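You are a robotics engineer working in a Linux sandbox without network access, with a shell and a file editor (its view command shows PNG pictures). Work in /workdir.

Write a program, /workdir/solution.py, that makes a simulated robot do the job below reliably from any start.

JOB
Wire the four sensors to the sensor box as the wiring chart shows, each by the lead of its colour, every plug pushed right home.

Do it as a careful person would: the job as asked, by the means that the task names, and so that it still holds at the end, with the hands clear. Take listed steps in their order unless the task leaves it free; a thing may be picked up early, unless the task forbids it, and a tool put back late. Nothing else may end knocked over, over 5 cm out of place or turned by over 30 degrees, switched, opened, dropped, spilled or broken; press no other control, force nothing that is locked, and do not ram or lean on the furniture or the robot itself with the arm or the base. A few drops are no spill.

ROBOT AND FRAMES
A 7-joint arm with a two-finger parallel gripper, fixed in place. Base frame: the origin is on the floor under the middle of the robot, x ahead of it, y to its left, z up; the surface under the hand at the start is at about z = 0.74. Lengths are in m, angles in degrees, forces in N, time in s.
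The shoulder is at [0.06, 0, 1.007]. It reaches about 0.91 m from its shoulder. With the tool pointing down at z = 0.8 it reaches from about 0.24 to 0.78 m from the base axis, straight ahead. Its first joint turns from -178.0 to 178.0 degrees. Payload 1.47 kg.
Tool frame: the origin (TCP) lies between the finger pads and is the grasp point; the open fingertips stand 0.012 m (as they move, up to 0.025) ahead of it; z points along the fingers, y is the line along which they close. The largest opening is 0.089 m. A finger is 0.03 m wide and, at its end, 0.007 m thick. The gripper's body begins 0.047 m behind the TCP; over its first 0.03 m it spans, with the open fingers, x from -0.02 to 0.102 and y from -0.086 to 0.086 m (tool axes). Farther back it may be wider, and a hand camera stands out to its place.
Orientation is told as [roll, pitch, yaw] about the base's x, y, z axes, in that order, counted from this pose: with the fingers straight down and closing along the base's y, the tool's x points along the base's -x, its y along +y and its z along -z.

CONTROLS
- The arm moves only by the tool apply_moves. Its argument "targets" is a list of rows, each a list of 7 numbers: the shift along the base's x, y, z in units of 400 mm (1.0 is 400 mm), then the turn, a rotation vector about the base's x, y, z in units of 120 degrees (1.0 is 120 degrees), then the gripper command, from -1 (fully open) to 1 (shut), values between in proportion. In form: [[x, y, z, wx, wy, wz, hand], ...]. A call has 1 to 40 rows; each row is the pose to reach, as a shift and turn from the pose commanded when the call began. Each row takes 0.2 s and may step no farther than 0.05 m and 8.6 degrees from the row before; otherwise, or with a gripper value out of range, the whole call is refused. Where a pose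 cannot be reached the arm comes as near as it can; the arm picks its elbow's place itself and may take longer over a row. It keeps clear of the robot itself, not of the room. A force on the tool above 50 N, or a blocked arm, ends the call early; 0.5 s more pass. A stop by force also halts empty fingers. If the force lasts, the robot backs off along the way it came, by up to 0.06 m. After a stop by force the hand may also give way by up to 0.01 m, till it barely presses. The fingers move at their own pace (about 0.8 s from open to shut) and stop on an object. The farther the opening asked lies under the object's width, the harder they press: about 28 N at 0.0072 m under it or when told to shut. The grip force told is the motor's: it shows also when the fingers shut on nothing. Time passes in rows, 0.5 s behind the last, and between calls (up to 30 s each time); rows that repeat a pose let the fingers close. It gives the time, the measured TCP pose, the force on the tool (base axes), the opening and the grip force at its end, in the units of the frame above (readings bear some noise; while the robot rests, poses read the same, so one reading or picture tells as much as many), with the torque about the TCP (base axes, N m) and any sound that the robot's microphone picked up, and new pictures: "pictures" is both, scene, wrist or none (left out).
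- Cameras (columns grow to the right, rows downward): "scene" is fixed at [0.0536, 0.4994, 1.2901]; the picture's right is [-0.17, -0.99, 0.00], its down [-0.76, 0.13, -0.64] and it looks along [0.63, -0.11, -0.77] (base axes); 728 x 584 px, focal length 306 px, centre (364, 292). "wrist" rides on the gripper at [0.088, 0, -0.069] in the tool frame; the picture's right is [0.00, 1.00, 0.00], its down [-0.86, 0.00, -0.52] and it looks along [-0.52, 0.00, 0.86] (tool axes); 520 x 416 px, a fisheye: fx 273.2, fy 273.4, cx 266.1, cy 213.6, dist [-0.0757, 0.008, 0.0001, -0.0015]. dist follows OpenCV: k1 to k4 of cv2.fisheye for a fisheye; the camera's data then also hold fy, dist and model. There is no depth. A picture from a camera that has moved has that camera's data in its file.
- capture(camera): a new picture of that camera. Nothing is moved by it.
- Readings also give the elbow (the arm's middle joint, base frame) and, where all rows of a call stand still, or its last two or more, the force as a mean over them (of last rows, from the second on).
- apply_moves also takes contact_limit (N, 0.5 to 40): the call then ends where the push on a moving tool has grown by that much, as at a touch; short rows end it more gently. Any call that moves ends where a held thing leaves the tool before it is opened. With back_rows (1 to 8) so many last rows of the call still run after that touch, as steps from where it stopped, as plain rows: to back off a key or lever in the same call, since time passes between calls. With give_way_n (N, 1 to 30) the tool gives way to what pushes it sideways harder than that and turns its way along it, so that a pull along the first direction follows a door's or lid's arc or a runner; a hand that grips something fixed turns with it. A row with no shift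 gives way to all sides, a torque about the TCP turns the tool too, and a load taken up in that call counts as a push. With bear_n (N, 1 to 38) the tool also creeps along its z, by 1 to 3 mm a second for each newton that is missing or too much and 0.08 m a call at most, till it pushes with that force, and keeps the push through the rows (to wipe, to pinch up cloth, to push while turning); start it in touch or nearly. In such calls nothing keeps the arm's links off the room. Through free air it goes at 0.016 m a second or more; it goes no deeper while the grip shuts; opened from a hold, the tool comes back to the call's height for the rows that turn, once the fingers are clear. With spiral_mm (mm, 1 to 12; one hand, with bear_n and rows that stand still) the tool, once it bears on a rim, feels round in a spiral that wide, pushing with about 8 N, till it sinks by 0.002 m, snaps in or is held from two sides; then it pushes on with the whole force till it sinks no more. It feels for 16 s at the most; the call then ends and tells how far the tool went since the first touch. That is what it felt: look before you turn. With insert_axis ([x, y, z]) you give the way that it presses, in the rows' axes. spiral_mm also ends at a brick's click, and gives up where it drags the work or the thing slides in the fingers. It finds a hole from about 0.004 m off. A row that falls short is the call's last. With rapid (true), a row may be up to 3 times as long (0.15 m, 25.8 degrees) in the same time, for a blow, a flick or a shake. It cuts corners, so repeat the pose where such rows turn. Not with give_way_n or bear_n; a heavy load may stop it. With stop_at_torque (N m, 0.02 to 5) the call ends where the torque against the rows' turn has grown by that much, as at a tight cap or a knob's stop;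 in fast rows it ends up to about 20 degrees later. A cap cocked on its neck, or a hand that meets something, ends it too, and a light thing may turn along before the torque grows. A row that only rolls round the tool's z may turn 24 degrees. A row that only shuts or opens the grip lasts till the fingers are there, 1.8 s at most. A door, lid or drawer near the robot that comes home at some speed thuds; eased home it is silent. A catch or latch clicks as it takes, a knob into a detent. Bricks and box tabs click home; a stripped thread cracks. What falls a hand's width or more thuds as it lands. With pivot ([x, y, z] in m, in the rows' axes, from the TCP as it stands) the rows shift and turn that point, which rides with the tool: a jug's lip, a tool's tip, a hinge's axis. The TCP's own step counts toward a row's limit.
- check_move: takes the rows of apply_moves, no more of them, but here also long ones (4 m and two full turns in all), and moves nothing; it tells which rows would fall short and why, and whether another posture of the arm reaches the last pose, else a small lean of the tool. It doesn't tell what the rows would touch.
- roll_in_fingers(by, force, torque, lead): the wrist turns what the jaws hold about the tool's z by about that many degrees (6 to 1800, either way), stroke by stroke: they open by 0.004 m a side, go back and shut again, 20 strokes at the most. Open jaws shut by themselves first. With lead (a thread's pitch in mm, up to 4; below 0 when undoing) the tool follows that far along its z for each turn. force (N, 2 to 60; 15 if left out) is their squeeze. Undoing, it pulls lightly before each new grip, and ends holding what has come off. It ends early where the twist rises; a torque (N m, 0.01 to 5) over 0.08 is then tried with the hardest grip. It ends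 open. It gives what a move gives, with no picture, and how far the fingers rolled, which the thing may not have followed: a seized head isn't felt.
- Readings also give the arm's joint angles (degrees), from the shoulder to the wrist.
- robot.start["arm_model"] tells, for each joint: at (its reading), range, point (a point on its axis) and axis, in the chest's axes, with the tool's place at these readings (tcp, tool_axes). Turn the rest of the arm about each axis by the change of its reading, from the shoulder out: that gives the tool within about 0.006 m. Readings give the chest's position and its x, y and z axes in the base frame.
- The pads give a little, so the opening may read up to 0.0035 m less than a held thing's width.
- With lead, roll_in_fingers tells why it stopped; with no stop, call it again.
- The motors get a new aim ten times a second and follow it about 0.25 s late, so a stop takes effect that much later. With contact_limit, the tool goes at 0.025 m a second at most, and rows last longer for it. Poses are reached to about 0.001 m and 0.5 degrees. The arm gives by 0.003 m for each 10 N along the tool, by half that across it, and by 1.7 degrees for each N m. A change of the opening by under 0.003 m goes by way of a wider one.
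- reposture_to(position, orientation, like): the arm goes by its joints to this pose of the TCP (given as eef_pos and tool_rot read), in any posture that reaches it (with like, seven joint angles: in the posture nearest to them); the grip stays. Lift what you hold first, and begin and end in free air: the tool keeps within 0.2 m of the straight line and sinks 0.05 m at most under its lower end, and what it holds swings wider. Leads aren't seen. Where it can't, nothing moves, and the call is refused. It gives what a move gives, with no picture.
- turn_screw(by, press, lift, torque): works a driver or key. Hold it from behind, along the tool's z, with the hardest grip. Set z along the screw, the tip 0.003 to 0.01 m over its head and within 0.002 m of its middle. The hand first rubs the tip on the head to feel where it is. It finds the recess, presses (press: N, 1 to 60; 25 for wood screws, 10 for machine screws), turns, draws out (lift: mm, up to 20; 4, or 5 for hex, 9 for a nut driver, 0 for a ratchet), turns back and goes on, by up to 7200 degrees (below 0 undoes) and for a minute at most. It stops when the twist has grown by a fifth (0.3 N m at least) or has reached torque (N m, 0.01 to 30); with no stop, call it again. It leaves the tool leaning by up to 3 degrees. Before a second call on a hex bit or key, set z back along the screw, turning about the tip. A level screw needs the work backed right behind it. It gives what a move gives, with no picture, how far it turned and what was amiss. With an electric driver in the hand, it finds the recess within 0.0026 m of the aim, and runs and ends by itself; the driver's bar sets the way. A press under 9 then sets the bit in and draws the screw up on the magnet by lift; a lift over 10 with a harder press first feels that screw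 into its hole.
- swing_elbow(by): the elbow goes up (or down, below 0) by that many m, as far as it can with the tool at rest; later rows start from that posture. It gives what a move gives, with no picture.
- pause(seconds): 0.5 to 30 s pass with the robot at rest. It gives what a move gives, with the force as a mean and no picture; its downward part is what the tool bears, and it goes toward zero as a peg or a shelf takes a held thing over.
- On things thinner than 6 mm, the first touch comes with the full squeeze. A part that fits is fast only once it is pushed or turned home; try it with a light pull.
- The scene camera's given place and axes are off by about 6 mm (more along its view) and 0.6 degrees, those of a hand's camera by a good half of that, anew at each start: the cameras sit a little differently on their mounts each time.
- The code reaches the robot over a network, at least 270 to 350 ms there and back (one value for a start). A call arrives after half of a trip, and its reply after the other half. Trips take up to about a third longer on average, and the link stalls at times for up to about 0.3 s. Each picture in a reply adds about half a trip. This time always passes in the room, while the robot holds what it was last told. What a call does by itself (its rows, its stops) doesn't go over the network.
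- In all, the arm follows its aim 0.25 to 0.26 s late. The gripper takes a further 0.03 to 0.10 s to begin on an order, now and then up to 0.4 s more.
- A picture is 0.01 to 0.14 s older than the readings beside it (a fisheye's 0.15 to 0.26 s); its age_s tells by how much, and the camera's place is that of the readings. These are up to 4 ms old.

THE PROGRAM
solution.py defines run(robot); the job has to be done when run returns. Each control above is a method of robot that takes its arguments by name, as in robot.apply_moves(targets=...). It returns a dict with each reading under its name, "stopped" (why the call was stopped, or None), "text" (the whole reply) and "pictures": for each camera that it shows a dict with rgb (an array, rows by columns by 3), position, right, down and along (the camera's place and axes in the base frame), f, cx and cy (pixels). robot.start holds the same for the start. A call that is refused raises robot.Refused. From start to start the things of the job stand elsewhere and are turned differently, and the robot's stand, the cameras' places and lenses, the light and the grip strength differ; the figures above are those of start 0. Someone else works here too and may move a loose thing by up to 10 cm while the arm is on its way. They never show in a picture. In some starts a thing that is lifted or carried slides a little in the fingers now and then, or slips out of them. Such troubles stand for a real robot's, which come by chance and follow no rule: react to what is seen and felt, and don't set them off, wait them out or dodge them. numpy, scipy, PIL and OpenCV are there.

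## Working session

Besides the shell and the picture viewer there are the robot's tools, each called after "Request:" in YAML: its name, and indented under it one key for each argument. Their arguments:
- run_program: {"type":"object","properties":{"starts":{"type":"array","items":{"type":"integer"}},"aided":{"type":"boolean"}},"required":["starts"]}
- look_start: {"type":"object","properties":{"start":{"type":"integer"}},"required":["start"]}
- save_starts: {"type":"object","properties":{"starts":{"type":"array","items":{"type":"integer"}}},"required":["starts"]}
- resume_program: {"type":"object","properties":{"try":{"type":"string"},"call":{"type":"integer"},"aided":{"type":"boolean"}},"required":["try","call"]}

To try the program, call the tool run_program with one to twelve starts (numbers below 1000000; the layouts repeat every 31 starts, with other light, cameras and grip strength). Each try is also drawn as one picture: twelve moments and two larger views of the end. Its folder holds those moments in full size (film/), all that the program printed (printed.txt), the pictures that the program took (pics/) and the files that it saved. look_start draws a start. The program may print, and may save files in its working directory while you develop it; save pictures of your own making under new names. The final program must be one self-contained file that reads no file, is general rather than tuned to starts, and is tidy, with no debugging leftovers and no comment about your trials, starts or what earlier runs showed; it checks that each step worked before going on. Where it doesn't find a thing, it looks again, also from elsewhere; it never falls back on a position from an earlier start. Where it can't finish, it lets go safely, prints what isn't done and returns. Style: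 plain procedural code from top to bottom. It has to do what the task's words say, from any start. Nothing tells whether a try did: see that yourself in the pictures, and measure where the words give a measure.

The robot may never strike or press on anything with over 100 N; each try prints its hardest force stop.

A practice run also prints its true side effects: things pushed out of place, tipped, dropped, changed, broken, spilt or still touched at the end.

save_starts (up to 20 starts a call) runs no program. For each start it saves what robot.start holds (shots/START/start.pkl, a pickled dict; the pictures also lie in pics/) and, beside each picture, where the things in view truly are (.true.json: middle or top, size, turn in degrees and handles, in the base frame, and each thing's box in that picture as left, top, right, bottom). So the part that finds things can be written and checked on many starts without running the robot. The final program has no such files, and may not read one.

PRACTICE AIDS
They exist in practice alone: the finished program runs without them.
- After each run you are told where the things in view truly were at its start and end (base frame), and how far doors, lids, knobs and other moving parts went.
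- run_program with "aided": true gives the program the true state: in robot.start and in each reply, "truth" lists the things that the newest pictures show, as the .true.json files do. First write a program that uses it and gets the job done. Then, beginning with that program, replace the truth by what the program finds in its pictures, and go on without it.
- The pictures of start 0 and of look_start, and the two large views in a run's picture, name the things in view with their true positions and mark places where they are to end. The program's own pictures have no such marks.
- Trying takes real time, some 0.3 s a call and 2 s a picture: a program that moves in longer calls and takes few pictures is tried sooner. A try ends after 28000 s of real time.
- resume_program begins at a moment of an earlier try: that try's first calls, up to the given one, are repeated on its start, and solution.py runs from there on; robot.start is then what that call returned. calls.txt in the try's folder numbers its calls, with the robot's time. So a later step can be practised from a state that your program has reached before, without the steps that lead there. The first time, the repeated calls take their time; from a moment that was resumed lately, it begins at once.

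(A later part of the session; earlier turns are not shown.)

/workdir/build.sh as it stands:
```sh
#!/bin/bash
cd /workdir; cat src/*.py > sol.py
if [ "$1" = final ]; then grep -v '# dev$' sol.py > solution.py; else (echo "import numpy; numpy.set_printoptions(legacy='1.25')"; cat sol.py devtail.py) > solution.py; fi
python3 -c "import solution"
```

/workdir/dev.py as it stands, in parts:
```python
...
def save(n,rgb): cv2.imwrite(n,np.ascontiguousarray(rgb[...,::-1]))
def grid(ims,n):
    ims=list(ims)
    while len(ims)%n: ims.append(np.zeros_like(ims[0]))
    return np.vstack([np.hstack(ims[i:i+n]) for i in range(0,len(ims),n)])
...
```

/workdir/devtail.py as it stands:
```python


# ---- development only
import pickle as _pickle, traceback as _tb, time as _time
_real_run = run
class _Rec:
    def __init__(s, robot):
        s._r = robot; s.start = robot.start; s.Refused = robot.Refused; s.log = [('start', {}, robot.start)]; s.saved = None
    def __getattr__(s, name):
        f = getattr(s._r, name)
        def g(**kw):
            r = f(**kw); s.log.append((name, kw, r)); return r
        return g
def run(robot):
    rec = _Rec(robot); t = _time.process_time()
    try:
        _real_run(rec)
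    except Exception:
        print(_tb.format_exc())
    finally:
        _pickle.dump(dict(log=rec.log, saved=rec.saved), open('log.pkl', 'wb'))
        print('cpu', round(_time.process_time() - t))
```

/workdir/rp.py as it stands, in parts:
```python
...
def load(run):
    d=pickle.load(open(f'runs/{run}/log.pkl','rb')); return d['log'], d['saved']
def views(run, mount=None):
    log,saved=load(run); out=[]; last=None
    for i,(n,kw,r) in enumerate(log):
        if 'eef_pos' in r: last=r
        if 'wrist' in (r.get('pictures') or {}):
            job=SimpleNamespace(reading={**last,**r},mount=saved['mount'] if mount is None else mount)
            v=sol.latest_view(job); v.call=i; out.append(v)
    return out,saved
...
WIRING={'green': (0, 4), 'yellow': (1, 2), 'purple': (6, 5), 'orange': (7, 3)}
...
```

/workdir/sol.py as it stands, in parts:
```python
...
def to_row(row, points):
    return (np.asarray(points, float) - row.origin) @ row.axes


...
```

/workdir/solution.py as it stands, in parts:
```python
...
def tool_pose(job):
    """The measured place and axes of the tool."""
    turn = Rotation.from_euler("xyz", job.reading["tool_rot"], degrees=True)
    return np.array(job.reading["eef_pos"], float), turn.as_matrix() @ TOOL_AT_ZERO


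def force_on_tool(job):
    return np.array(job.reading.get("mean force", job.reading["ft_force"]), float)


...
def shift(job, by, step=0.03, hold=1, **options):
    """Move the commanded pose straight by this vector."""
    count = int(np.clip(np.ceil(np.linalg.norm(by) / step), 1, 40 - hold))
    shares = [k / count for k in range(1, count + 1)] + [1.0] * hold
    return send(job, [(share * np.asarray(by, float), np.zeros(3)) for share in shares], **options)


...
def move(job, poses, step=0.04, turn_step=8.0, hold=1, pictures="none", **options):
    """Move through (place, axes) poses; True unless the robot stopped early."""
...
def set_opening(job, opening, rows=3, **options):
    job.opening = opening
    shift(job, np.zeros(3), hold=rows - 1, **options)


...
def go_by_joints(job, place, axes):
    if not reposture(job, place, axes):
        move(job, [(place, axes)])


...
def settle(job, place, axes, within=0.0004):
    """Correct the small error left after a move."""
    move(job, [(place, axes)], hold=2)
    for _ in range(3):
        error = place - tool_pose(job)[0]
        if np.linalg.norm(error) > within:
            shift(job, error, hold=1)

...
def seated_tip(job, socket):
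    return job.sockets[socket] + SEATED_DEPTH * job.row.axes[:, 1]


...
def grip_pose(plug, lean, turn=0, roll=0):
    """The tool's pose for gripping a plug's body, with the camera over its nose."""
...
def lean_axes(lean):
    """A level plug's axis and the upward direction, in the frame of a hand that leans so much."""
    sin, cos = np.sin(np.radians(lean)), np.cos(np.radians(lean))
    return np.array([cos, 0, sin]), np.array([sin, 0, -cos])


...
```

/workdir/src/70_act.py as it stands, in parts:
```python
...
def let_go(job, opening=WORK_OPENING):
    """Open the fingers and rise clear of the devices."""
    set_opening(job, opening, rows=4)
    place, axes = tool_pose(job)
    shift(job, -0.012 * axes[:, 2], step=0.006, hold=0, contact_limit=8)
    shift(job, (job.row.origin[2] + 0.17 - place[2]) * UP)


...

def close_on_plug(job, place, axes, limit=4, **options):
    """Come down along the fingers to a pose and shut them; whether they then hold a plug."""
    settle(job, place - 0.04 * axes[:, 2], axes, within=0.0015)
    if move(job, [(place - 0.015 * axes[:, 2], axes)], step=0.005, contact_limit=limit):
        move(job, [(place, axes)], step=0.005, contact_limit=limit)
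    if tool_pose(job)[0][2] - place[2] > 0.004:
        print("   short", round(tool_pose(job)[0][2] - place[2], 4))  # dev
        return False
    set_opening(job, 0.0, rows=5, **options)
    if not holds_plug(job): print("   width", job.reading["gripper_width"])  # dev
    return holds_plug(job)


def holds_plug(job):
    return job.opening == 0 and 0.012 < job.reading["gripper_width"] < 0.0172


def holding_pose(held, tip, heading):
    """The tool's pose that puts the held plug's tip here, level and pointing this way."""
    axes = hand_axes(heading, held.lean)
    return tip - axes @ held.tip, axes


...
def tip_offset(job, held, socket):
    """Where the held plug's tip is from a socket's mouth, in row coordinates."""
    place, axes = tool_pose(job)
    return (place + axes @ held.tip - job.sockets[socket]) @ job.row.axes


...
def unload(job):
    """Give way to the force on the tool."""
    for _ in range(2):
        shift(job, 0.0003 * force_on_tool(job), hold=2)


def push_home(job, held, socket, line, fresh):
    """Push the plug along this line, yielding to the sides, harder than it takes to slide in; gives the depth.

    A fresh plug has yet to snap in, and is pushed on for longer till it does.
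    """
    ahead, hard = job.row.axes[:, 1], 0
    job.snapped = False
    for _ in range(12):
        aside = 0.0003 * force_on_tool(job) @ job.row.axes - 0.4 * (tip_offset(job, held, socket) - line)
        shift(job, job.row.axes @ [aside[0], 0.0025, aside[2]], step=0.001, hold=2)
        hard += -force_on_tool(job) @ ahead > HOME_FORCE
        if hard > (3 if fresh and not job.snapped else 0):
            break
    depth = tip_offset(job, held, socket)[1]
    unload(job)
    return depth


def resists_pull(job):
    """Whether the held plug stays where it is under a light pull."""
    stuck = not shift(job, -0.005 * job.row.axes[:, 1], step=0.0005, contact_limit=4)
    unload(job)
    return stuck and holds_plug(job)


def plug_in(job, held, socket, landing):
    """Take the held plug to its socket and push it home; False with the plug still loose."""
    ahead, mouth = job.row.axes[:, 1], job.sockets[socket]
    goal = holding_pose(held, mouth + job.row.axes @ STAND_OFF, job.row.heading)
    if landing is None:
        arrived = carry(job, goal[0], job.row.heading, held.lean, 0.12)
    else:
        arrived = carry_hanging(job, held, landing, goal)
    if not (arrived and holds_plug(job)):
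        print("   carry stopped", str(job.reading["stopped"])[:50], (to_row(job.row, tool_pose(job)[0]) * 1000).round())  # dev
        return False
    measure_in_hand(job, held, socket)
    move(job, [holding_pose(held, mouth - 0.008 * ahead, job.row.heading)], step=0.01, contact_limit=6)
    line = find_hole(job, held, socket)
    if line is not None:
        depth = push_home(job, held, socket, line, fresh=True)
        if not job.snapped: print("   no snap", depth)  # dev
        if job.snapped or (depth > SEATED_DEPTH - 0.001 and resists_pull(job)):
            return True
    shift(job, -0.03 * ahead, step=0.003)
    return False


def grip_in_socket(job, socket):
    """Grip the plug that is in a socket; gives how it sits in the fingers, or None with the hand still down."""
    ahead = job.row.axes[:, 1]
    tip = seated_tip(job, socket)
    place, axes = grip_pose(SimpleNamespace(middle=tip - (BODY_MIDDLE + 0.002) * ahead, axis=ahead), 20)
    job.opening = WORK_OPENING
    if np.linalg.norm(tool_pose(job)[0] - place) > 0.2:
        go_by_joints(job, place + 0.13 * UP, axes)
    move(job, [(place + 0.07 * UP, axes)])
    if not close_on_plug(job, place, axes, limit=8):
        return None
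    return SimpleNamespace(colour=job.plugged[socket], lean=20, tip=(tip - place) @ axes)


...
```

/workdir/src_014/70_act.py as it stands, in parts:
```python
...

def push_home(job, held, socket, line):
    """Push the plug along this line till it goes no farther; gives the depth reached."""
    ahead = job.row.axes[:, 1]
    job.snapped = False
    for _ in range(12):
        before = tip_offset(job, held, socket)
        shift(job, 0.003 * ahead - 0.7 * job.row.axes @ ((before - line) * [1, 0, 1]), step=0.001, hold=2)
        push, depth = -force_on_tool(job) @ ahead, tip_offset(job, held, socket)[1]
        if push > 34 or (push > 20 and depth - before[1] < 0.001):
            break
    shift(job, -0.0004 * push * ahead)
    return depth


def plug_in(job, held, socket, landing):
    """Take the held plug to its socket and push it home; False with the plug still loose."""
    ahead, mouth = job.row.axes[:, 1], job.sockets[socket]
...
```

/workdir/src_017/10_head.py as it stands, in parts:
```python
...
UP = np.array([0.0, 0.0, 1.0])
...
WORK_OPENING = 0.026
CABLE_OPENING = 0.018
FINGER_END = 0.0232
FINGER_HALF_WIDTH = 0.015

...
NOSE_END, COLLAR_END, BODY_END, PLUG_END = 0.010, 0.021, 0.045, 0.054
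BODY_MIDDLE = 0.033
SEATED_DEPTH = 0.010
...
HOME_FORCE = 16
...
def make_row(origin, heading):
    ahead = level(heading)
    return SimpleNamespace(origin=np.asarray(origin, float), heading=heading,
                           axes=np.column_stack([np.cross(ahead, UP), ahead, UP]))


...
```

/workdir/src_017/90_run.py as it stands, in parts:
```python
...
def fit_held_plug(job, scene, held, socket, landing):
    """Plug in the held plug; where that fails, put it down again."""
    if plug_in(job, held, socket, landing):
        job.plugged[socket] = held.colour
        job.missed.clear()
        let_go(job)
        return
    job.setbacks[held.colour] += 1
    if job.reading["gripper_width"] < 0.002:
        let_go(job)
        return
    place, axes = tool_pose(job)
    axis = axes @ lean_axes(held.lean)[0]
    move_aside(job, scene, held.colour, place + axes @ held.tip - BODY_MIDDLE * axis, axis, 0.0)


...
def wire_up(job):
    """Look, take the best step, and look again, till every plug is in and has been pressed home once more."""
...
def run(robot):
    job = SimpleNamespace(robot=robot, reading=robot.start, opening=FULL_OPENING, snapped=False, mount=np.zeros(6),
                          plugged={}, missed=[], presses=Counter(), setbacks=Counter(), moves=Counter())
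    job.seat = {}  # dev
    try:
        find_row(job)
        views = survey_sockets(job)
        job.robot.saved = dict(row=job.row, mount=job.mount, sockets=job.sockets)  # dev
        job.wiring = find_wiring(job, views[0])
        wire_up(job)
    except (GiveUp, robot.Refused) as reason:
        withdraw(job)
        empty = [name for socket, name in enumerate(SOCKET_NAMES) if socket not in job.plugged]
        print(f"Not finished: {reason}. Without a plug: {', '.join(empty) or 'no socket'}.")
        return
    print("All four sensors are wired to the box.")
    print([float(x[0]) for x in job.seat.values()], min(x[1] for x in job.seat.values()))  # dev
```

Request:
run_program:
  starts: [33,34,35,38,41,42]

```text
start 33: the program ran to its end; ended at 1128 s after 402 calls; force stops 0; side effects: none; picture: runs/018_start33/film.png
truly, at the start (base frame, m): green lead middle [0.701, 0.224, 0.743]; green plug middle [0.582, 0.247, 0.747], turned -100.0 degrees; green plug middle [0.589, 0.292, 0.747], turned 82.0 degrees; yellow lead middle [0.56, 0.181, 0.743]; yellow plug middle [0.442, 0.231, 0.747], turned 61.0 degrees; yellow plug middle [0.467, 0.269, 0.747], turned 57.0 degrees; purple lead middle [0.305, 0.43, 0.743]; purple plug middle [0.377, 0.325, 0.747], turned 46.0 degrees; purple plug middle [0.41, 0.357, 0.747], turned 47.0 degrees; orange lead middle [0.426, 0.467, 0.743]; orange plug middle [0.489, 0.356, 0.747], turned 42.0 degrees; orange plug middle [0.525, 0.385, 0.747], turned 41.0 degrees
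truly, at the end (base frame, m): green lead middle [0.396, 0.396, 0.766]; green plug middle [0.384, 0.561, 0.78], turned -51.0 degrees; green plug middle [0.565, 0.38, 0.78], turned 134.0 degrees; yellow lead middle [0.387, 0.383, 0.761]; yellow plug middle [0.444, 0.501, 0.78], turned -48.0 degrees; yellow plug middle [0.506, 0.439, 0.78], turned 169.0 degrees; purple lead middle [0.54, 0.231, 0.758]; purple plug middle [0.656, 0.289, 0.78], turned -44.0 degrees; purple plug middle [0.594, 0.35, 0.78], turned 143.0 degrees; orange lead middle [0.551, 0.243, 0.762]; orange plug middle [0.716, 0.228, 0.78], turned 136.0 degrees; orange plug middle [0.535, 0.409, 0.78], turned 130.0 degrees; blue case middle [0.785, 0.042, 0.748], turned -42.0 degrees; orange case middle [0.87, 0.127, 0.748], turned -49.0 degrees
truly, parts that move: brown mailer left inner wall turns from 90 (shut) to 0 (open) degrees: -0 at the start, -0 to -0 on the way, -0 at the end; brown mailer left wall top turns from 90 (shut) to 0 (open) degrees: -0 at the start, -0 to -0 on the way, -0 at the end
0 purple AIR [ -46. -188.    5.] -91 0.0 
   DROP carry_hanging 6
   carry stopped None [-89. -55. 430.]
1 purple AIR [-87. -32.   8.] 55 1.7 
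2 purple BOX 4 [  41. -122.    7.] 50 3.9 
3 yellow BOX 1 [   7. -168.    7.] 100 0.0 
4 yellow FLOW [-242.  -98.    7.] 39 0.0 
5 orange TRAY [  10. -104.    7.] -95 0.0 
   DROP carry_hanging 6
   carry stopped None [-14. -54. 429.]
6 orange TRAY [-33. -59.   4.] 67 4.9 
7 orange BOX 2 [ -3. -98.   7.] 43 0.0 
8 green BOX 3 [ 78. -77.   7.] 126 3.4 R
9 green DOOR [-238.  -91.    6.] 47 0.0 
10 press [0, 1, 2, 3, 4, 5, 6, 7] []
11 All four sensors are wired to the box.
[0.9, 0.3, -0.1, -0.5, 0.1, -0.1, -0.3, -0.3] 0.6
cpu 60

start 34: the program ran to its end; ended at 1061 s after 397 calls; force stops 0; side effects: none; picture: runs/018_start34/film.png
truly, at the start (base frame, m): green lead middle [0.62, 0.217, 0.743]; green plug middle [0.499, 0.254, 0.747], turned -116.0 degrees; green plug middle [0.517, 0.296, 0.747], turned 67.0 degrees; yellow lead middle [0.529, 0.097, 0.743]; yellow plug middle [0.424, 0.171, 0.747], turned 49.0 degrees; yellow plug middle [0.457, 0.203, 0.747], turned 45.0 degrees; purple lead middle [0.219, 0.471, 0.745]; purple plug middle [0.256, 0.351, 0.748], turned -1.0 degrees; purple plug middle [0.296, 0.376, 0.747], turned 44.0 degrees; orange lead middle [0.361, 0.458, 0.743]; orange plug middle [0.406, 0.34, 0.747], turned -159.0 degrees; orange plug middle [0.447, 0.361, 0.747], turned 35.0 degrees
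truly, at the end (base frame, m): green lead middle [0.363, 0.36, 0.76]; green plug middle [0.349, 0.525, 0.78], turned -62.0 degrees; green plug middle [0.53, 0.344, 0.78], turned 138.0 degrees; yellow lead middle [0.351, 0.348, 0.76]; yellow plug middle [0.409, 0.465, 0.78], turned -50.0 degrees; yellow plug middle [0.47, 0.404, 0.78], turned 134.0 degrees; purple lead middle [0.51, 0.2, 0.763]; purple plug middle [0.621, 0.253, 0.78], turned -47.0 degrees; purple plug middle [0.559, 0.315, 0.78], turned -44.0 degrees; orange lead middle [0.515, 0.208, 0.761]; orange plug middle [0.681, 0.193, 0.78], turned -47.0 degrees; orange plug middle [0.5, 0.374, 0.779], turned 144.0 degrees; blue case middle [0.75, 0.007, 0.748], turned -42.0 degrees; orange case middle [0.834, 0.092, 0.748], turned -49.0 degrees
truly, parts that move: brown mailer left inner wall turns from 90 (shut) to 0 (open) degrees: -0 at the start, -0 to -0 on the way, -0 at the end; brown mailer left wall top turns from 90 (shut) to 0 (open) degrees: -0 at the start, -0 to -0 on the way, -0 at the end
0 green DOOR [  38. -112.    7.] 111 0.0 
1 green BOX 3 [  25. -105.    7.] -55 0.0 
2 orange TRAY [ -37. -112.    7.] -102 0.0 
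   DROP carry_hanging 3
   carry stopped None [ -73. -110.  380.]
3 orange TRAY [-80. -41.   7.] -7 0.0 
4 orange BOX 2 [  52. -107.    8.] 54 0.0 
5 yellow FLOW [  42. -214.    6.] 89 0.0 
6 yellow BOX 1 [-67. -43.   7.] -9 0.0 
7 purple AIR [-154. -216.    6.] -119 0.0 
8 purple BOX 4 [ 80. -37.   7.] 45 0.1 
   DROP carry 4
   carry stopped None [ 84. -86. 120.]
9 purple BOX 4 [ 41. -37.   7.] 53 0.0 
10 press [0, 1, 2, 3, 4, 5, 6, 7] []
11 All four sensors are wired to the box.
[-0.2, 0.0, 0.0, -0.4, 0.1, 0.1, 0.2, 0.8] 0.62
cpu 66

start 35: the program ran to its end; ended at 1032 s after 329 calls; force stops 0; side effects: none; picture: runs/018_start35/film.png
truly, at the start (base frame, m): green lead middle [0.657, 0.194, 0.743]; green plug middle [0.554, 0.27, 0.747], turned -140.0 degrees; green plug middle [0.587, 0.302, 0.747], turned 45.0 degrees; yellow lead middle [0.521, 0.159, 0.743]; yellow plug middle [0.44, 0.258, 0.747], turned 35.0 degrees; yellow plug middle [0.481, 0.28, 0.747], turned 30.0 degrees; purple lead middle [0.241, 0.423, 0.743]; purple plug middle [0.343, 0.345, 0.747], turned -117.0 degrees; purple plug middle [0.364, 0.386, 0.747], turned -117.0 degrees; orange lead middle [0.366, 0.526, 0.743]; orange plug middle [0.432, 0.417, 0.747], turned 44.0 degrees; orange plug middle [0.467, 0.447, 0.747], turned 42.0 degrees
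truly, at the end (base frame, m): green lead middle [0.364, 0.43, 0.761]; green plug middle [0.349, 0.596, 0.781], turned 152.0 degrees; green plug middle [0.529, 0.415, 0.78], turned 139.0 degrees; yellow lead middle [0.457, 0.531, 0.812]; yellow plug middle [0.364, 0.585, 0.748], turned 46.0 degrees; purple lead middle [0.504, 0.266, 0.761]; purple plug middle [0.62, 0.324, 0.78], turned 113.0 degrees; purple plug middle [0.559, 0.385, 0.78], turned 131.0 degrees; orange lead middle [0.515, 0.279, 0.76]; orange plug middle [0.681, 0.264, 0.78], turned 146.0 degrees; orange plug middle [0.5, 0.444, 0.78], turned -109.0 degrees; blue case middle [0.75, 0.078, 0.748], turned -42.0 degrees
truly, parts that move: brown mailer left inner wall turns from 90 (shut) to 0 (open) degrees: -0 at the start, -0 to -0 on the way, -0 at the end; brown mailer left wall top turns from 90 (shut) to 0 (open) degrees: -0 at the start, -0 to -0 on the way, -0 at the end
0 orange TRAY [-23. -86.   6.] -93 0.0 
1 orange BOX 2 [ 40. -47.   5.] 25 0.0 
   DROP carry 3
   carry stopped None [ 35. -81. 119.]
2 orange BOX 2 [ 19. -33.   7.] 39 0.0 
3 green DOOR [ 114. -102.    7.] 88 0.0 
4 green BOX 3 [-51. -92.   6.] -44 0.0 
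5 yellow BOX 1 [  57. -138.    7.] 73 0.1 
   DROP carry_hanging 5
   carry stopped None [-178.   30.  539.]
6 purple AIR [ -34. -194.    6.] -70 0.0 
7 purple BOX 4 [ 51. -40.   6.] 19 0.0 
8 nothing to grip
9 nothing to grip
10 yellow FLOW [-232.  -27.   27.] 80 2.4 R
   hover 0.04 [ 0.2 -0.1  0. ]
11 nothing to grip
12 nothing to grip
13 yellow FLOW [-230.  -30.   32.] 81 2.4 R
   hover 0.04 [ 0. -0.  0.]
14 nothing to grip
15 nothing to grip
16 yellow FLOW [-230.  -30.   32.] 81 2.4 R
   hover 0.04 [-0.1  0.1 -0. ]
17 nothing to grip
18 nothing to grip
19 yellow FLOW [-231.  -29.   29.] 81 2.4 R
   hover 0.04 [-0.1  0.   0. ]
20 nothing to grip
21 nothing to grip
22 yellow FLOW [-233.  -25.   24.] 80 3.9 R
   hover 0.04 [ 0.3 -0.3  0. ]
23 nothing to grip
24 nothing to grip
25 yellow FLOW [-232.  -27.   27.] 81 2.4 R
   hover 0.03 [-0.1  0.1  0. ]
26 nothing to grip
27 nothing to grip
28 nothing to grip
29 nothing to grip
30 Not finished: no loose lead was found where it can be gripped. Without a plug: FLOW, BOX 1.
cpu 130

start 38: the program ran to its end; ended at 1130 s after 441 calls; force stops 0; side effects: none; picture: runs/018_start38/film.png
truly, at the start (base frame, m): green lead middle [0.557, 0.169, 0.743]; green plug middle [0.457, 0.25, 0.747], turned -142.0 degrees; green plug middle [0.492, 0.28, 0.747], turned 42.0 degrees; yellow lead middle [0.433, 0.091, 0.743]; yellow plug middle [0.366, 0.201, 0.747], turned 21.0 degrees; yellow plug middle [0.41, 0.217, 0.747], turned 21.0 degrees; purple lead middle [0.22, 0.351, 0.743]; purple plug middle [0.289, 0.244, 0.747], turned 43.0 degrees; purple plug middle [0.323, 0.275, 0.747], turned -165.0 degrees; orange lead middle [0.216, 0.44, 0.743]; orange plug middle [0.309, 0.352, 0.747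], turned 57.0 degrees; orange plug middle [0.334, 0.39, 0.747], turned 60.0 degrees
truly, at the end (base frame, m): green lead middle [0.292, 0.359, 0.765]; green plug middle [0.278, 0.525, 0.78], turned -96.0 degrees; green plug middle [0.459, 0.344, 0.78], turned -42.0 degrees; yellow lead middle [0.282, 0.347, 0.759]; yellow plug middle [0.338, 0.465, 0.78], turned -43.0 degrees; yellow plug middle [0.399, 0.404, 0.78], turned -21.0 degrees; purple lead middle [0.434, 0.195, 0.761]; purple plug middle [0.55, 0.253, 0.78], turned -28.0 degrees; purple plug middle [0.489, 0.315, 0.78], turned 126.0 degrees; orange lead middle [0.444, 0.208, 0.765]; orange plug middle [0.61, 0.193, 0.78], turned 53.0 degrees; orange plug middle [0.429, 0.374, 0.78], turned 135.0 degrees; blue case middle [0.679, 0.007, 0.748], turned -42.0 degrees; orange case middle [0.764, 0.092, 0.748], turned -49.0 degrees
truly, parts that move: brown mailer left inner wall turns from 90 (shut) to 0 (open) degrees: -0 at the start, -0 to -0 on the way, -0 at the end; brown mailer left wall top turns from 90 (shut) to 0 (open) degrees: -0 at the start, -0 to -0 on the way, -0 at the end
0 yellow FLOW [  32. -173.    6.] 66 0.0 
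1 yellow BOX 1 [ 15. -64.   5.] -27 0.0 
   DROP carry 4
   carry stopped None [-30. -85. 120.]
2 yellow BOX 1 [-12. -23.   6.] -23 0.0 
3 purple AIR [  -2. -208.    6.] -93 0.0 
4 purple BOX 4 [-32. -63.   6.] 36 0.0 
5 orange TRAY [ -65. -112.    6.] -79 0.0 
   nose (0, 0, 0) [7.5 0.3 2.7]
6 orange BOX 2 [ -24. -114.    6.] 49 0.0 
7 green DOOR [ 59. -83.   7.] 86 0.0 
8 green BOX 3 [-99. -41.   6.] -15 0.0 
   DROP carry 3
   carry stopped None [-76. -84. 121.]
9 green BOX 3 [-57. -41.  49.] -32 0.6 
   peck 0 -2.9
10 press [0, 1, 2, 3, 4, 5, 6, 7] []
11 All four sensors are wired to the box.
[-0.6, -0.6, -0.0, 0.4, -0.4, -0.5, -0.6, -0.6] 0.57
cpu 66

start 41: the program ran to its end; ended at 1237 s after 447 calls; force stops 0; side effects: none; picture: runs/018_start41/film.png
truly, at the start (base frame, m): green lead middle [0.593, 0.262, 0.743]; green plug middle [0.503, 0.354, 0.747], turned -149.0 degrees; green plug middle [0.541, 0.379, 0.747], turned 36.0 degrees; yellow lead middle [0.566, 0.128, 0.743]; yellow plug middle [0.461, 0.203, 0.747], turned 48.0 degrees; yellow plug middle [0.494, 0.235, 0.747], turned 45.0 degrees; purple lead middle [0.374, 0.425, 0.743]; purple plug middle [0.392, 0.298, 0.747], turned 20.0 degrees; purple plug middle [0.436, 0.313, 0.747], turned 25.0 degrees; orange lead middle [0.334, 0.588, 0.743]; orange plug middle [0.374, 0.469, 0.747], turned -150.0 degrees; orange plug middle [0.416, 0.488, 0.747], turned 25.0 degrees
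truly, at the end (base frame, m): green lead middle [0.362, 0.429, 0.77]; green plug middle [0.349, 0.596, 0.78], turned -45.0 degrees; green plug middle [0.53, 0.415, 0.78], turned -46.0 degrees; yellow lead middle [0.349, 0.421, 0.761]; yellow plug middle [0.409, 0.536, 0.78], turned 142.0 degrees; yellow plug middle [0.47, 0.474, 0.779], turned 135.0 degrees; purple lead middle [0.502, 0.268, 0.759]; purple plug middle [0.621, 0.324, 0.78], turned 138.0 degrees; purple plug middle [0.559, 0.385, 0.78], turned 12.0 degrees; orange lead middle [0.518, 0.277, 0.76]; orange plug middle [0.681, 0.264, 0.78], turned 139.0 degrees; orange plug middle [0.5, 0.445, 0.78], turned 137.0 degrees; blue case middle [0.75, 0.078, 0.748], turned -42.0 degrees; orange case middle [0.834, 0.163, 0.748], turned -49.0 degrees
truly, parts that move: brown mailer left inner wall turns from 90 (shut) to 0 (open) degrees: -0 at the start, -0 to -0 on the way, -0 at the end; brown mailer left wall top turns from 90 (shut) to 0 (open) degrees: -0 at the start, -0 to -0 on the way, -0 at the end
0 orange TRAY [-102.  -98.    7.] -111 2.2 
1 orange BOX 2 [  23. -102.    7.] 41 0.0 
   DROP carry 6
   carry stopped None [-21. -86. 120.]
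2 orange BOX 2 [-40. -26.   7.] 44 0.0 
3 yellow BOX 1 [  96. -157.    6.] 86 1.6 
   short 0.0043
4 yellow FLOW [  96. -213.    6.] 88 0.0 
5 yellow BOX 1 [ -61. -100.    3.] -19 0.0 
6 green DOOR [ 19. -73.   6.] 79 0.0 
   DROP carry_hanging 8
   carry stopped None [-235. -150.  200.]
7 green BOX 3 [-102.  -61.    8.] -20 0.0 
8 green DOOR [-212. -182.    5.] 67 0.0 
9 purple BOX 4 [  49. -166.    5.] -115 0.0 
10 purple AIR [164. -14.   7.] -11 1.0 
11 press [0, 1, 2, 3, 4, 5, 6, 7] []
   press 1 2.6 False
   press 5 7.0 False
   press 5 7.5 False
   press 5 7.4 False
12 All four sensors are wired to the box.
[0.3, 0.3, 0.0, 0.1, -0.2, 0.1, 2.2, 0.9] 0.51
cpu 70

start 42: the program ran to its end; ended at 1117 s after 407 calls; force stops 0; side effects: none; picture: runs/018_start42/film.png
truly, at the start (base frame, m): green lead middle [0.594, 0.324, 0.743]; green plug middle [0.478, 0.367, 0.747], turned -115.0 degrees; green plug middle [0.496, 0.409, 0.747], turned 67.0 degrees; yellow lead middle [0.538, 0.218, 0.743]; yellow plug middle [0.429, 0.285, 0.747], turned 52.0 degrees; yellow plug middle [0.46, 0.319, 0.747], turned 49.0 degrees; purple lead middle [0.15, 0.551, 0.743]; purple plug middle [0.245, 0.466, 0.747], turned 59.0 degrees; purple plug middle [0.269, 0.505, 0.747], turned -123.0 degrees; orange lead middle [0.317, 0.524, 0.743]; orange plug middle [0.386, 0.416, 0.747], turned 45.0 degrees; orange plug middle [0.419, 0.447, 0.747], turned 44.0 degrees
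truly, at the end (base frame, m): green lead middle [0.325, 0.467, 0.766]; green plug middle [0.313, 0.631, 0.78], turned 151.0 degrees; green plug middle [0.494, 0.45, 0.78], turned 133.0 degrees; yellow lead middle [0.317, 0.453, 0.76]; yellow plug middle [0.373, 0.571, 0.78], turned -42.0 degrees; yellow plug middle [0.435, 0.51, 0.78], turned 132.0 degrees; purple lead middle [0.468, 0.302, 0.76]; purple plug middle [0.585, 0.359, 0.78], turned -48.0 degrees; purple plug middle [0.524, 0.421, 0.78], turned 136.0 degrees; orange lead middle [0.48, 0.314, 0.76]; orange plug middle [0.645, 0.299, 0.78], turned -6.0 degrees; orange plug middle [0.465, 0.48, 0.78], turned 133.0 degrees; blue case middle [0.714, 0.113, 0.748], turned -42.0 degrees; orange case middle [0.799, 0.198, 0.748], turned -49.0 degrees
truly, parts that move: brown mailer left inner wall turns from 90 (shut) to 0 (open) degrees: -0 at the start, -0 to -0 on the way, -0 at the end; brown mailer left back ear turns from 90 (shut) to 0 (open) degrees: 0 at the start, 0 to 0 on the way, 0 at the end; brown mailer left lid wing turns from 90 (shut) to 0 (open) degrees: 0 at the start, 0 to 0 on the way, 0 at the end; brown mailer left wall top turns from 90 (shut) to 0 (open) degrees: -0 at the start, -0 to -0 on the way, -0 at the end
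0 yellow FLOW [  65. -181.    7.] 93 0.0 
1 yellow BOX 1 [  90. -109.    8.] -53 0.0 
   DROP carry 3
   carry stopped None [  29. -110.  117.]
2 yellow BOX 1 [ 53. -54.   7.] -39 0.4 
3 orange TRAY [  -5. -118.    7.] -92 0.0 
4 orange BOX 2 [  37. -108.    7.] 47 0.6 
5 green DOOR [  48. -104.    8.] 116 0.0 
6 green BOX 3 [-70. -77.   7.] -24 4.3 R
7 purple AIR [-142. -171.    1.] -70 1.7 
   DROP carry_hanging 2
   carry stopped None [-175. -108.  280.]
8 purple AIR [-159.  -94.    6.] -45 4.1 R
9 purple BOX 4 [  43. -131.    8.] 51 5.6 R
10 press [0, 1, 2, 3, 4, 5, 6, 7] []
11 All four sensors are wired to the box.
[0.2, 0.4, 0.5, 0.2, 0.3, -0.2, 1.0, 1.0] 0.61
cpu 76
```

```bash
cd /workdir && ./build.sh && cat > t.py <<'E'
from rp import *
V,sv=views('018_start35'); row=sv['row']
L=[i for i,v in enumerate(V) if np.linalg.norm(sol.to_row(row,v.given_place)-[0,-0.08,0.32])<0.01]
i=L[8]
ims=[V[i-1].rgb,V[i].rgb,V[i+1].rgb]
f=cv2.imread('runs/018_start35/film/'+sorted(__import__('os').listdir('runs/018_start35/film'))[-1])[:,:,::-1]
f=cv2.resize(f,(520,416))
save('v/a.png',grid(ims+[f],2))
print(sol.to_row(row,[[0.457,0.531,0.812],[0.364,0.585,0.748]]))
E
python3 t.py
```

```text
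[[-0.11201901  0.01413266  0.07244462]
 [-0.21598217 -0.01337485  0.00844462]]
```

View /workdir/v/a.png

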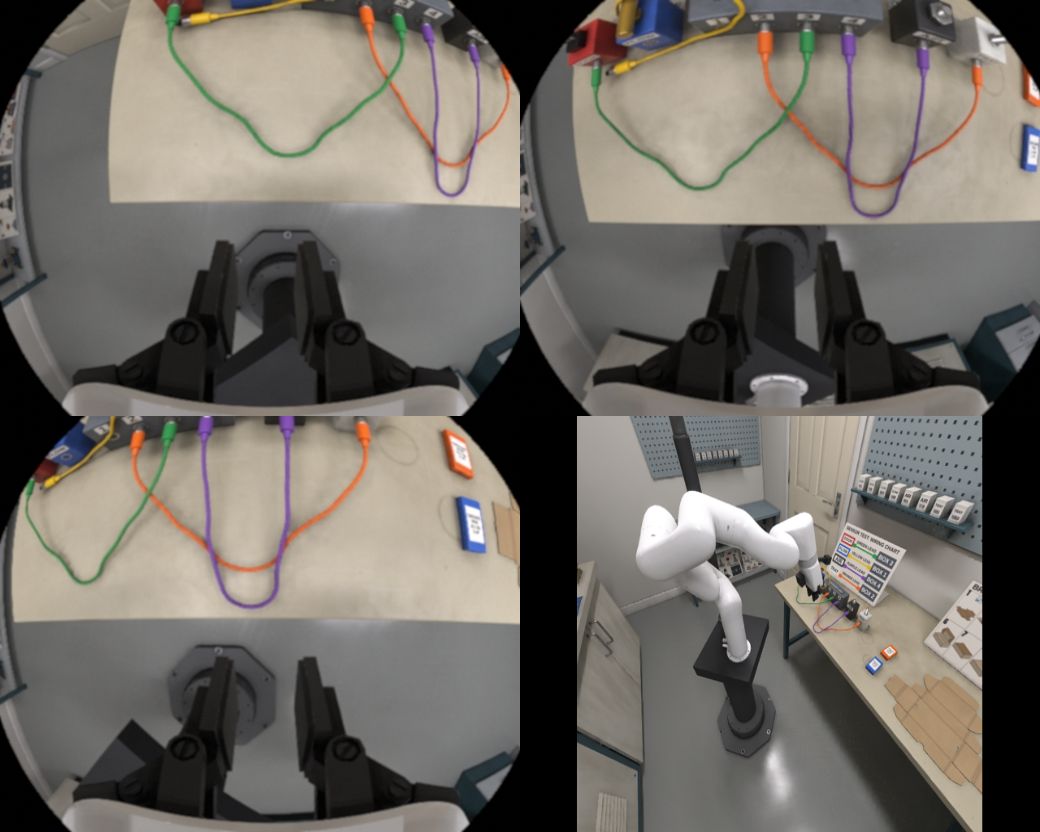

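```bash
cd /workdir && cat > t.py <<'E'
from rp import *
import glob,os
for run in sorted(glob.glob('runs/01[78]_*')):
    run=os.path.basename(run)
    log,sv=load(run); row=sv['row']
    g=[r['finger_force'] for n,kw,r in log if 'finger_force' in r and 0.013<r['gripper_width']<0.017 and r['finger_force']>5]
    F=np.array([np.array(r['mean force'])@row.axes for n,kw,r in log if 'mean force' in r]); F=F[F[:,1]<-14]
    print(run[:3],run[9:],round(np.median(g),1),'fz',F[:,2].mean().round(1),end='; ')
print()
log,sv=load('018_start41'); row=sv['row']
idx=[i for i,(n,kw,r) in enumerate(log) if 'eef_pos' in r and abs(sol.to_row(row,r['eef_pos'])[0]-0.063)<0.006 and sol.to_row(row,r['eef_pos'])[2]<0.07 and sol.to_row(row,r['eef_pos'])[1]>-0.04 and r['gripper_width']<0.018]
for i in idx[:24]:
    r=log[i][2]; print(' ',i,(sol.to_row(row,r['eef_pos'])*1000).round(1),(np.array(r.get('mean force',r['ft_force']))@row.axes).round(1),r['gripper_width'],r.get('heard') or '')
E
python3 t.py
```

```text
017 24 27.9 fz 4.8; 017 25 27.9 fz 4.0; 017 26 27.9 fz 3.9; 017 27 27.9 fz 4.6; 017 28 27.9 fz 3.4; 017 29 21.9 fz 3.7; 017 30 27.9 fz 3.0; 017 37 19.9 fz 4.1; 017 40 27.9 fz 5.4; 018 33 27.9 fz 3.1; 018 34 20.9 fz 2.6; 018 35 27.9 fz 1.6; 018 38 27.9 fz 3.0; 018 41 21.9 fz 2.6; 018 42 27.9 fz 3.2; 
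  243 [ 64.3 -39.9  62.1] [-0.2 -0.  -0.3] 0.015 
  246 [ 62.7 -39.5  61.3] [-0.4  0.7 -0.4] 0.015 
  247 [ 63.8 -32.6  61.1] [ 0.7  0.7 -1. ] 0.015 
  248 [ 63.8 -32.3  60.6] [ 0.1 -4.4  1.1] 0.015 
  249 [ 64.  -31.9  59.4] [ 0.1 -7.9 -0.4] 0.015 
  250 [ 63.9 -31.2  59.6] [  0.4 -10.9  -0.4] 0.015 
  251 [ 64.  -30.5  59.7] [ -0.1 -14.    0. ] 0.015 
  252 [ 64.  -25.9  62.2] [  0.3 -11.4  -0.3] 0.015 snap
  253 [ 63.9 -24.6  63. ] [ -0.2 -13.9   1.6] 0.015 
  254 [ 64.  -22.   63.9] [ -0.2 -15.1   2.7] 0.015 
  255 [ 64.  -21.3  64.2] [ -0.1 -18.3   4.4] 0.015 
  256 [ 63.8 -21.5  64.7] [ 1.4 -4.  -2.7] 0.015 
  257 [ 63.9 -21.6  64.8] [ 1.8 -2.5 -3.3] 0.015 
  370 [ 63.5 -29.   60.5] [ 1.1 -0.6  0.1] 0.015 
  371 [ 63.4 -28.9  60.6] [ 2.4 -7.3  2.1] 0.015 
  372 [ 63.6 -28.5  60.4] [  1.5 -11.4   2.9] 0.015 
  373 [ 63.6 -28.1  60.6] [  1.3 -14.6   2.1] 0.015 
  374 [ 63.4 -25.9  61.4] [  0.2 -14.8   2.1] 0.015 
  375 [ 63.9 -22.9  62.7] [ -0.  -15.3   3.8] 0.015 
  376 [ 63.9 -21.5  63.3] [ -0.2 -17.3   4.3] 0.015 
  377 [ 63.8 -21.7  63.5] [ 1.  -7.  -1.5] 0.015 
  378 [ 63.8 -21.9  63.8] [ 1.2 -2.2 -2.8] 0.015 
  386 [ 63.6 -29.5  61.2] [ 0.6 -0.3  0.1] 0.015 
  387 [ 63.8 -29.3  61. ] [ 0.5 -5.9  2.1] 0.0146 
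```

```bash
cd /workdir && cp -r src src_018 && python3 - <<'E'
def edit(p,*pairs):
    s=open(p).read()
    for a,b in pairs:
        assert s.count(a)==1,(p,a)
        s=s.replace(a,b)
    open(p,'w').write(s)
def between(p,a,b,new):
    s=open(p).read(); i=s.index(a); j=s.index(b,i) if b else len(s)
    open(p,'w').write(s[:i]+new+s[j:])
edit('src/10_head.py',('CABLE_OPENING = 0.018\n','CABLE_OPENING = 0.018\nPUSH_OPENING = 0.010\n'))
between('src/70_act.py','def close_on_plug','def holds_plug','''def come_down(job, place, axes, limit):
    """Come down along the fingers to a pose; False where something is in the way."""
    settle(job, place - 0.04 * axes[:, 2], axes, within=0.0015)
    if move(job, [(place - 0.015 * axes[:, 2], axes)], step=0.005, contact_limit=limit):
        move(job, [(place, axes)], step=0.005, contact_limit=limit)
    if tool_pose(job)[0][2] - place[2] > 0.004: print("   short", round(tool_pose(job)[0][2] - place[2], 4))  # dev
    return tool_pose(job)[0][2] - place[2] < 0.004


def close_on_plug(job, place, axes, limit=4, **options):
    """Come down to a pose and shut the fingers; whether they then hold a plug."""
    if not come_down(job, place, axes, limit):
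        return False
    set_opening(job, 0.0, rows=5, **options)
    if not holds_plug(job): print("   width", job.reading["gripper_width"])  # dev
    return holds_plug(job)


''')
between('src/70_act.py','def push_home','def resists_pull','''def push_home(job, held, socket, line):
    """Push the plug along this line, yielding to the sides, harder than it takes to slide in; gives the depth."""
    ahead, hard = job.row.axes[:, 1], 0
    job.snapped = False
    for _ in range(12):
        aside = 0.0003 * force_on_tool(job) @ job.row.axes - 0.4 * (tip_offset(job, held, socket) - line)
        shift(job, job.row.axes @ [aside[0], 0.0025, aside[2]], step=0.001, hold=2)
        depth = tip_offset(job, held, socket)[1]
        hard += -force_on_tool(job) @ ahead > HOME_FORCE
        if hard > (0 if job.snapped or depth > SEATED_DEPTH - 0.001 else 2):
            break
    unload(job)
    return depth


''')
edit('src/70_act.py',('push_home(job, held, socket, line, fresh=True)','push_home(job, held, socket, line)'))
between('src/70_act.py','def grip_in_socket',None,'''def hover_over(job, place, axes, opening):
    """Bring the open hand over a pose at a socket."""
    job.opening = opening
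    if np.linalg.norm(tool_pose(job)[0] - place) > 0.2:
        go_by_joints(job, place + 0.13 * UP, axes)
    move(job, [(place + 0.07 * UP, axes)])


def press_again(job, socket):
    """Push a plug home by the back of its body, astride its cable, or note that the socket is empty after all."""
    ahead = job.row.axes[:, 1]
    held = SimpleNamespace(lean=20, tip=[FINGER_HALF_WIDTH, 0, FINGER_END] + BODY_END * lean_axes(20)[0])
    place, axes = holding_pose(held, job.sockets[socket] - 0.001 * (ahead + UP), job.row.heading)
    job.presses[socket] += 1
    hover_over(job, place, axes, CABLE_OPENING)
    if come_down(job, place, axes, limit=5):
        job.opening = PUSH_OPENING
        settle(job, place, axes)
        if shift(job, (SEATED_DEPTH + 0.008) * ahead, step=0.002, contact_limit=4):
            print("   empty", socket)  # dev
            del job.plugged[socket]
        else:
            first = tip_offset(job, held, socket)  # dev
            job.depths[socket] = push_home(job, held, socket, -0.001 * UP)
            if abs(job.depths[socket] - first[1]) > 0.0015: print("   press", socket, (first * 1000).round(1), round(job.depths[socket] * 1000, 1), job.snapped)  # dev
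        shift(job, -0.003 * ahead)
    let_go(job, CABLE_OPENING)


def pull_out(job, socket):
    """Unplug a plug and keep hold of it; None with the hand empty."""
    ahead, tip = job.row.axes[:, 1], seated_tip(job, socket)
    place, axes = grip_pose(SimpleNamespace(middle=tip - BODY_MIDDLE * ahead, axis=ahead), 20)
    held = SimpleNamespace(colour=job.plugged[socket], lean=20, tip=(tip - place) @ axes)
    hover_over(job, place, axes, WORK_OPENING)
    if close_on_plug(job, place, axes, limit=8):
        shift(job, -0.035 * ahead, step=0.002, contact_limit=30)
        print("   pulled", (tip_offset(job, held, socket) * 1000).round(1), job.reading["gripper_width"])  # dev
        if tip_offset(job, held, socket)[1] < -0.005 and holds_plug(job):
            del job.plugged[socket]
            return held
    let_go(job)
    return None
''')
edit('src/90_run.py',
('''        job.missed.clear()
        let_go(job)
        return
''','''        job.missed.clear()
        let_go(job)
        if not job.snapped:
            press_again(job, socket)
        return
'''),
('plugged={}, missed=[], presses','plugged={}, depths={}, missed=[], presses'),
('''    print([float(x[0]) for x in job.seat.values()], min(x[1] for x in job.seat.values()))  # dev''','''    print([float(job.seat[s][0]) for s in range(8)], [round(float(job.depths.get(s, 0)) * 1000, 1) for s in range(8)])  # dev'''))
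E
./build.sh; cat > mkres.py <<'E'
import sys
from rp import *
run=sys.argv[1]; log,sv=load(run)
open('solution.py','a').write(f'''
def _real_run(robot):
    job = SimpleNamespace(robot=robot, reading=robot.start, opening=WORK_OPENING, snapped=False, mount=np.array({sv['mount'].tolist()}),
        plugged={eval(sys.argv[2])}, depths={{}}, missed=[], presses=Counter(), setbacks=Counter(), moves=Counter(), seat={{}}, bench_rgb=np.array([150.,150,140]))
    job.row = make_row({sv['row'].origin.tolist()}, {sv['row'].heading}); job.sockets = np.array({sv['sockets'].tolist()}); job.wiring = {WIRING}
    robot.saved = dict(row=job.row, mount=job.mount, sockets=job.sockets)
    wire_up(job)
    print([float(job.seat[s][0]) for s in range(8)], [round(float(job.depths.get(s, 0)) * 1000, 1) for s in range(8)])
''')
L=[v.call for v in views(run)[0] if np.linalg.norm(sol.to_row(sv['row'],v.given_place)-[0,-0.08,0.32])<0.01]; print(L)
E
python3 mkres.py 017_start24 OWNER; python3 -c "import solution"
```

```text
[14, 44, 72, 101, 128, 158, 195, 224, 252, 368]
```

Request:
resume_program:
  try: "017_start24"
  call: 253

```text
start 24: the program ran to its end; ended at 1068 s after 160 calls; force stops 0; side effects: none; picture: runs/019_start24/film.png
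truly, at the start (base frame, m): green lead middle [0.694, 0.142, 0.743]; green plug middle [0.582, 0.204, 0.747], turned -132.0 degrees; green plug middle [0.611, 0.239, 0.747], turned 52.0 degrees; yellow lead middle [0.583, 0.118, 0.743]; yellow plug middle [0.466, 0.169, 0.747], turned 60.0 degrees; yellow plug middle [0.491, 0.207, 0.747], turned 57.0 degrees; purple lead middle [0.323, 0.347, 0.743]; purple plug middle [0.389, 0.237, 0.747], turned 43.0 degrees; purple plug middle [0.423, 0.268, 0.747], turned 44.0 degrees; orange lead middle [0.308, 0.472, 0.743]; orange plug middle [0.394, 0.377, 0.747], turned 55.0 degrees; orange plug middle [0.422, 0.414, 0.747], turned 53.0 degrees
truly, at the end (base frame, m): green lead middle [0.364, 0.358, 0.766]; green plug middle [0.348, 0.525, 0.78], turned -74.0 degrees; green plug middle [0.529, 0.344, 0.78], turned -48.0 degrees; yellow lead middle [0.355, 0.344, 0.761]; yellow plug middle [0.409, 0.465, 0.781], turned -152.0 degrees; yellow plug middle [0.47, 0.404, 0.78], turned 139.0 degrees; purple lead middle [0.504, 0.195, 0.761]; purple plug middle [0.621, 0.253, 0.78], turned 59.0 degrees; purple plug middle [0.559, 0.315, 0.78], turned 45.0 degrees; orange lead middle [0.516, 0.208, 0.76]; orange plug middle [0.681, 0.193, 0.781], turned 19.0 degrees; orange plug middle [0.5, 0.374, 0.781], turned 47.0 degrees; blue case middle [0.75, 0.007, 0.748], turned -42.0 degrees; orange case middle [0.834, 0.092, 0.748], turned -49.0 degrees
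truly, parts that move: brown mailer left inner wall turns from 90 (shut) to 0 (open) degrees: -0 at the start, -0 to -0 on the way, -0 at the end; brown mailer left wall top turns from 90 (shut) to 0 (open) degrees: -0 at the start, -0 to -0 on the way, -0 at the end
0 press [0, 1, 2, 3, 4, 5, 6, 7] []
1 [-0.2, -0.5, 0.1, -0.2, -0.5, 0.9, 0.7, 0.2] [11.1, 11.2, 11.0, 11.1, 10.3, 11.2, 11.2, 11.2]
cpu 6
```

```bash
cd /workdir && cat > t.py <<'E'
from rp import *
log,sv=load('019_start24'); row=sv['row']
for s in (-0.235,0.021):
  idx=[i for i,(n,kw,r) in enumerate(log) if 'eef_pos' in r and abs(sol.to_row(row,r['eef_pos'])[0]-s)<0.008 and sol.to_row(row,r['eef_pos'])[2]<0.09]
  for i in idx:
    r=log[i][2]; print(' ',i,(sol.to_row(row,r['eef_pos'])*1000).round(1),(np.array(r.get('mean force',r['ft_force']))@row.axes).round(1),r['gripper_width'],r['finger_force'],(r.get('stopped') or '')[:17],r.get('heard') or '')
E
python3 t.py
```

```text
  8 [-235.6  -72.7   70.1] [-0.2 -0.4 -0.1] 0.0175 0.0  
  9 [-234.5  -67.9   55. ] [ 0.2 -0.8 -0.3] 0.0175 0.1  
  10 [-233.9  -68.3   56.1] [ 0.2 -0.1  0.2] 0.0094 0.5  
  11 [-235.6  -68.4   55.9] [ 0.4 -0.2 -0.6] 0.0094 0.4  
  12 [-234.6  -67.7   56.1] [ 0.7  0.1 -0.6] 0.0094 0.4  
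  13 [-234.6  -67.4   55.3] [ 0.2  0.9 -0.4] 0.0094 0.3  
  14 [-235.1  -56.1   54.1] [ 0.4 -1.   0.1] 0.0094 0.6 stopped in row 8: 
  15 [-235.1  -55.9   54.6] [ 0.4 -4.3  0.2] 0.0094 0.3  
  16 [-235.1  -55.7   54.6] [-0.  -8.3  1.1] 0.0094 0.1  
  17 [-235.1  -55.4   54.5] [ -0.2 -12.2   0.8] 0.0094 0.3  
  18 [-235.1  -55.5   54.7] [  0.9 -17.6   2. ] 0.0094 0.6  
  19 [-234.8  -55.8   55.7] [-0.9 -5.8 -2.9] 0.0094 0.6  
  20 [-234.9  -56.    55.7] [-0.2 -3.6 -2.3] 0.0094 0.9  
  21 [-234.8  -56.5   57.6] [-1.3 -2.6 -2. ] 0.0094 1.0  
  22 [-234.6  -56.1   58.1] [-0.1 -0.5 -0.1] 0.0174 0.0  
  23 [-234.2  -60.3   69.2] [-0.6 -0.  -0.6] 0.0174 0.1  
  82 [ 20.9 -72.9  69.3] [-0.1  0.8  0. ] 0.0177 0.0  
  83 [ 19.8 -67.7  56.5] [ 0.  -0.3  0.1] 0.0177 0.1  
  84 [ 21.2 -68.1  55.3] [-0.3 -0.1 -0. ] 0.0089 0.2  
  85 [ 21.1 -68.   55.3] [-0.6  0.5  0.7] 0.0089 0.0  
  86 [ 20.5 -67.2  55. ] [-0.5 -0.5  0.4] 0.0089 0.5  
  87 [ 20.7 -68.2  56.1] [-0.4  0.8  0.1] 0.0089 0.1  
  88 [ 20.8 -56.9  56.1] [-1.3 -0.8  0.9] 0.0089 0.0 stopped in row 8: 
  89 [ 20.6 -56.6  55.7] [ 0.3 -4.6  1.4] 0.0089 0.2  
  90 [ 20.8 -56.4  55.6] [ 0.1 -8.   2.3] 0.0089 0.0  
  91 [ 20.9 -56.4  55.3] [ -0.  -11.7   2.6] 0.0089 0.1  
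  92 [ 20.9 -56.2  55.3] [ -0.3 -16.6   2.2] 0.0089 0.0  
  93 [ 20.5 -56.5  56.8] [ 0.7 -7.4  0.1] 0.0089 0.1  
  94 [ 20.5 -56.4  58.1] [ 0.  -4.6 -0.2] 0.0089 0.0  
  95 [ 20.5 -56.8  59.5] [ 0.1 -1.3 -0.2] 0.0089 0.0  
  96 [ 20.4 -56.9  59.5] [ 0.1 -0.  -0.1] 0.0183 0.1  
  97 [ 20.2 -60.7  70.9] [ 0.3  0.  -0.3] 0.0183 0.1  
```

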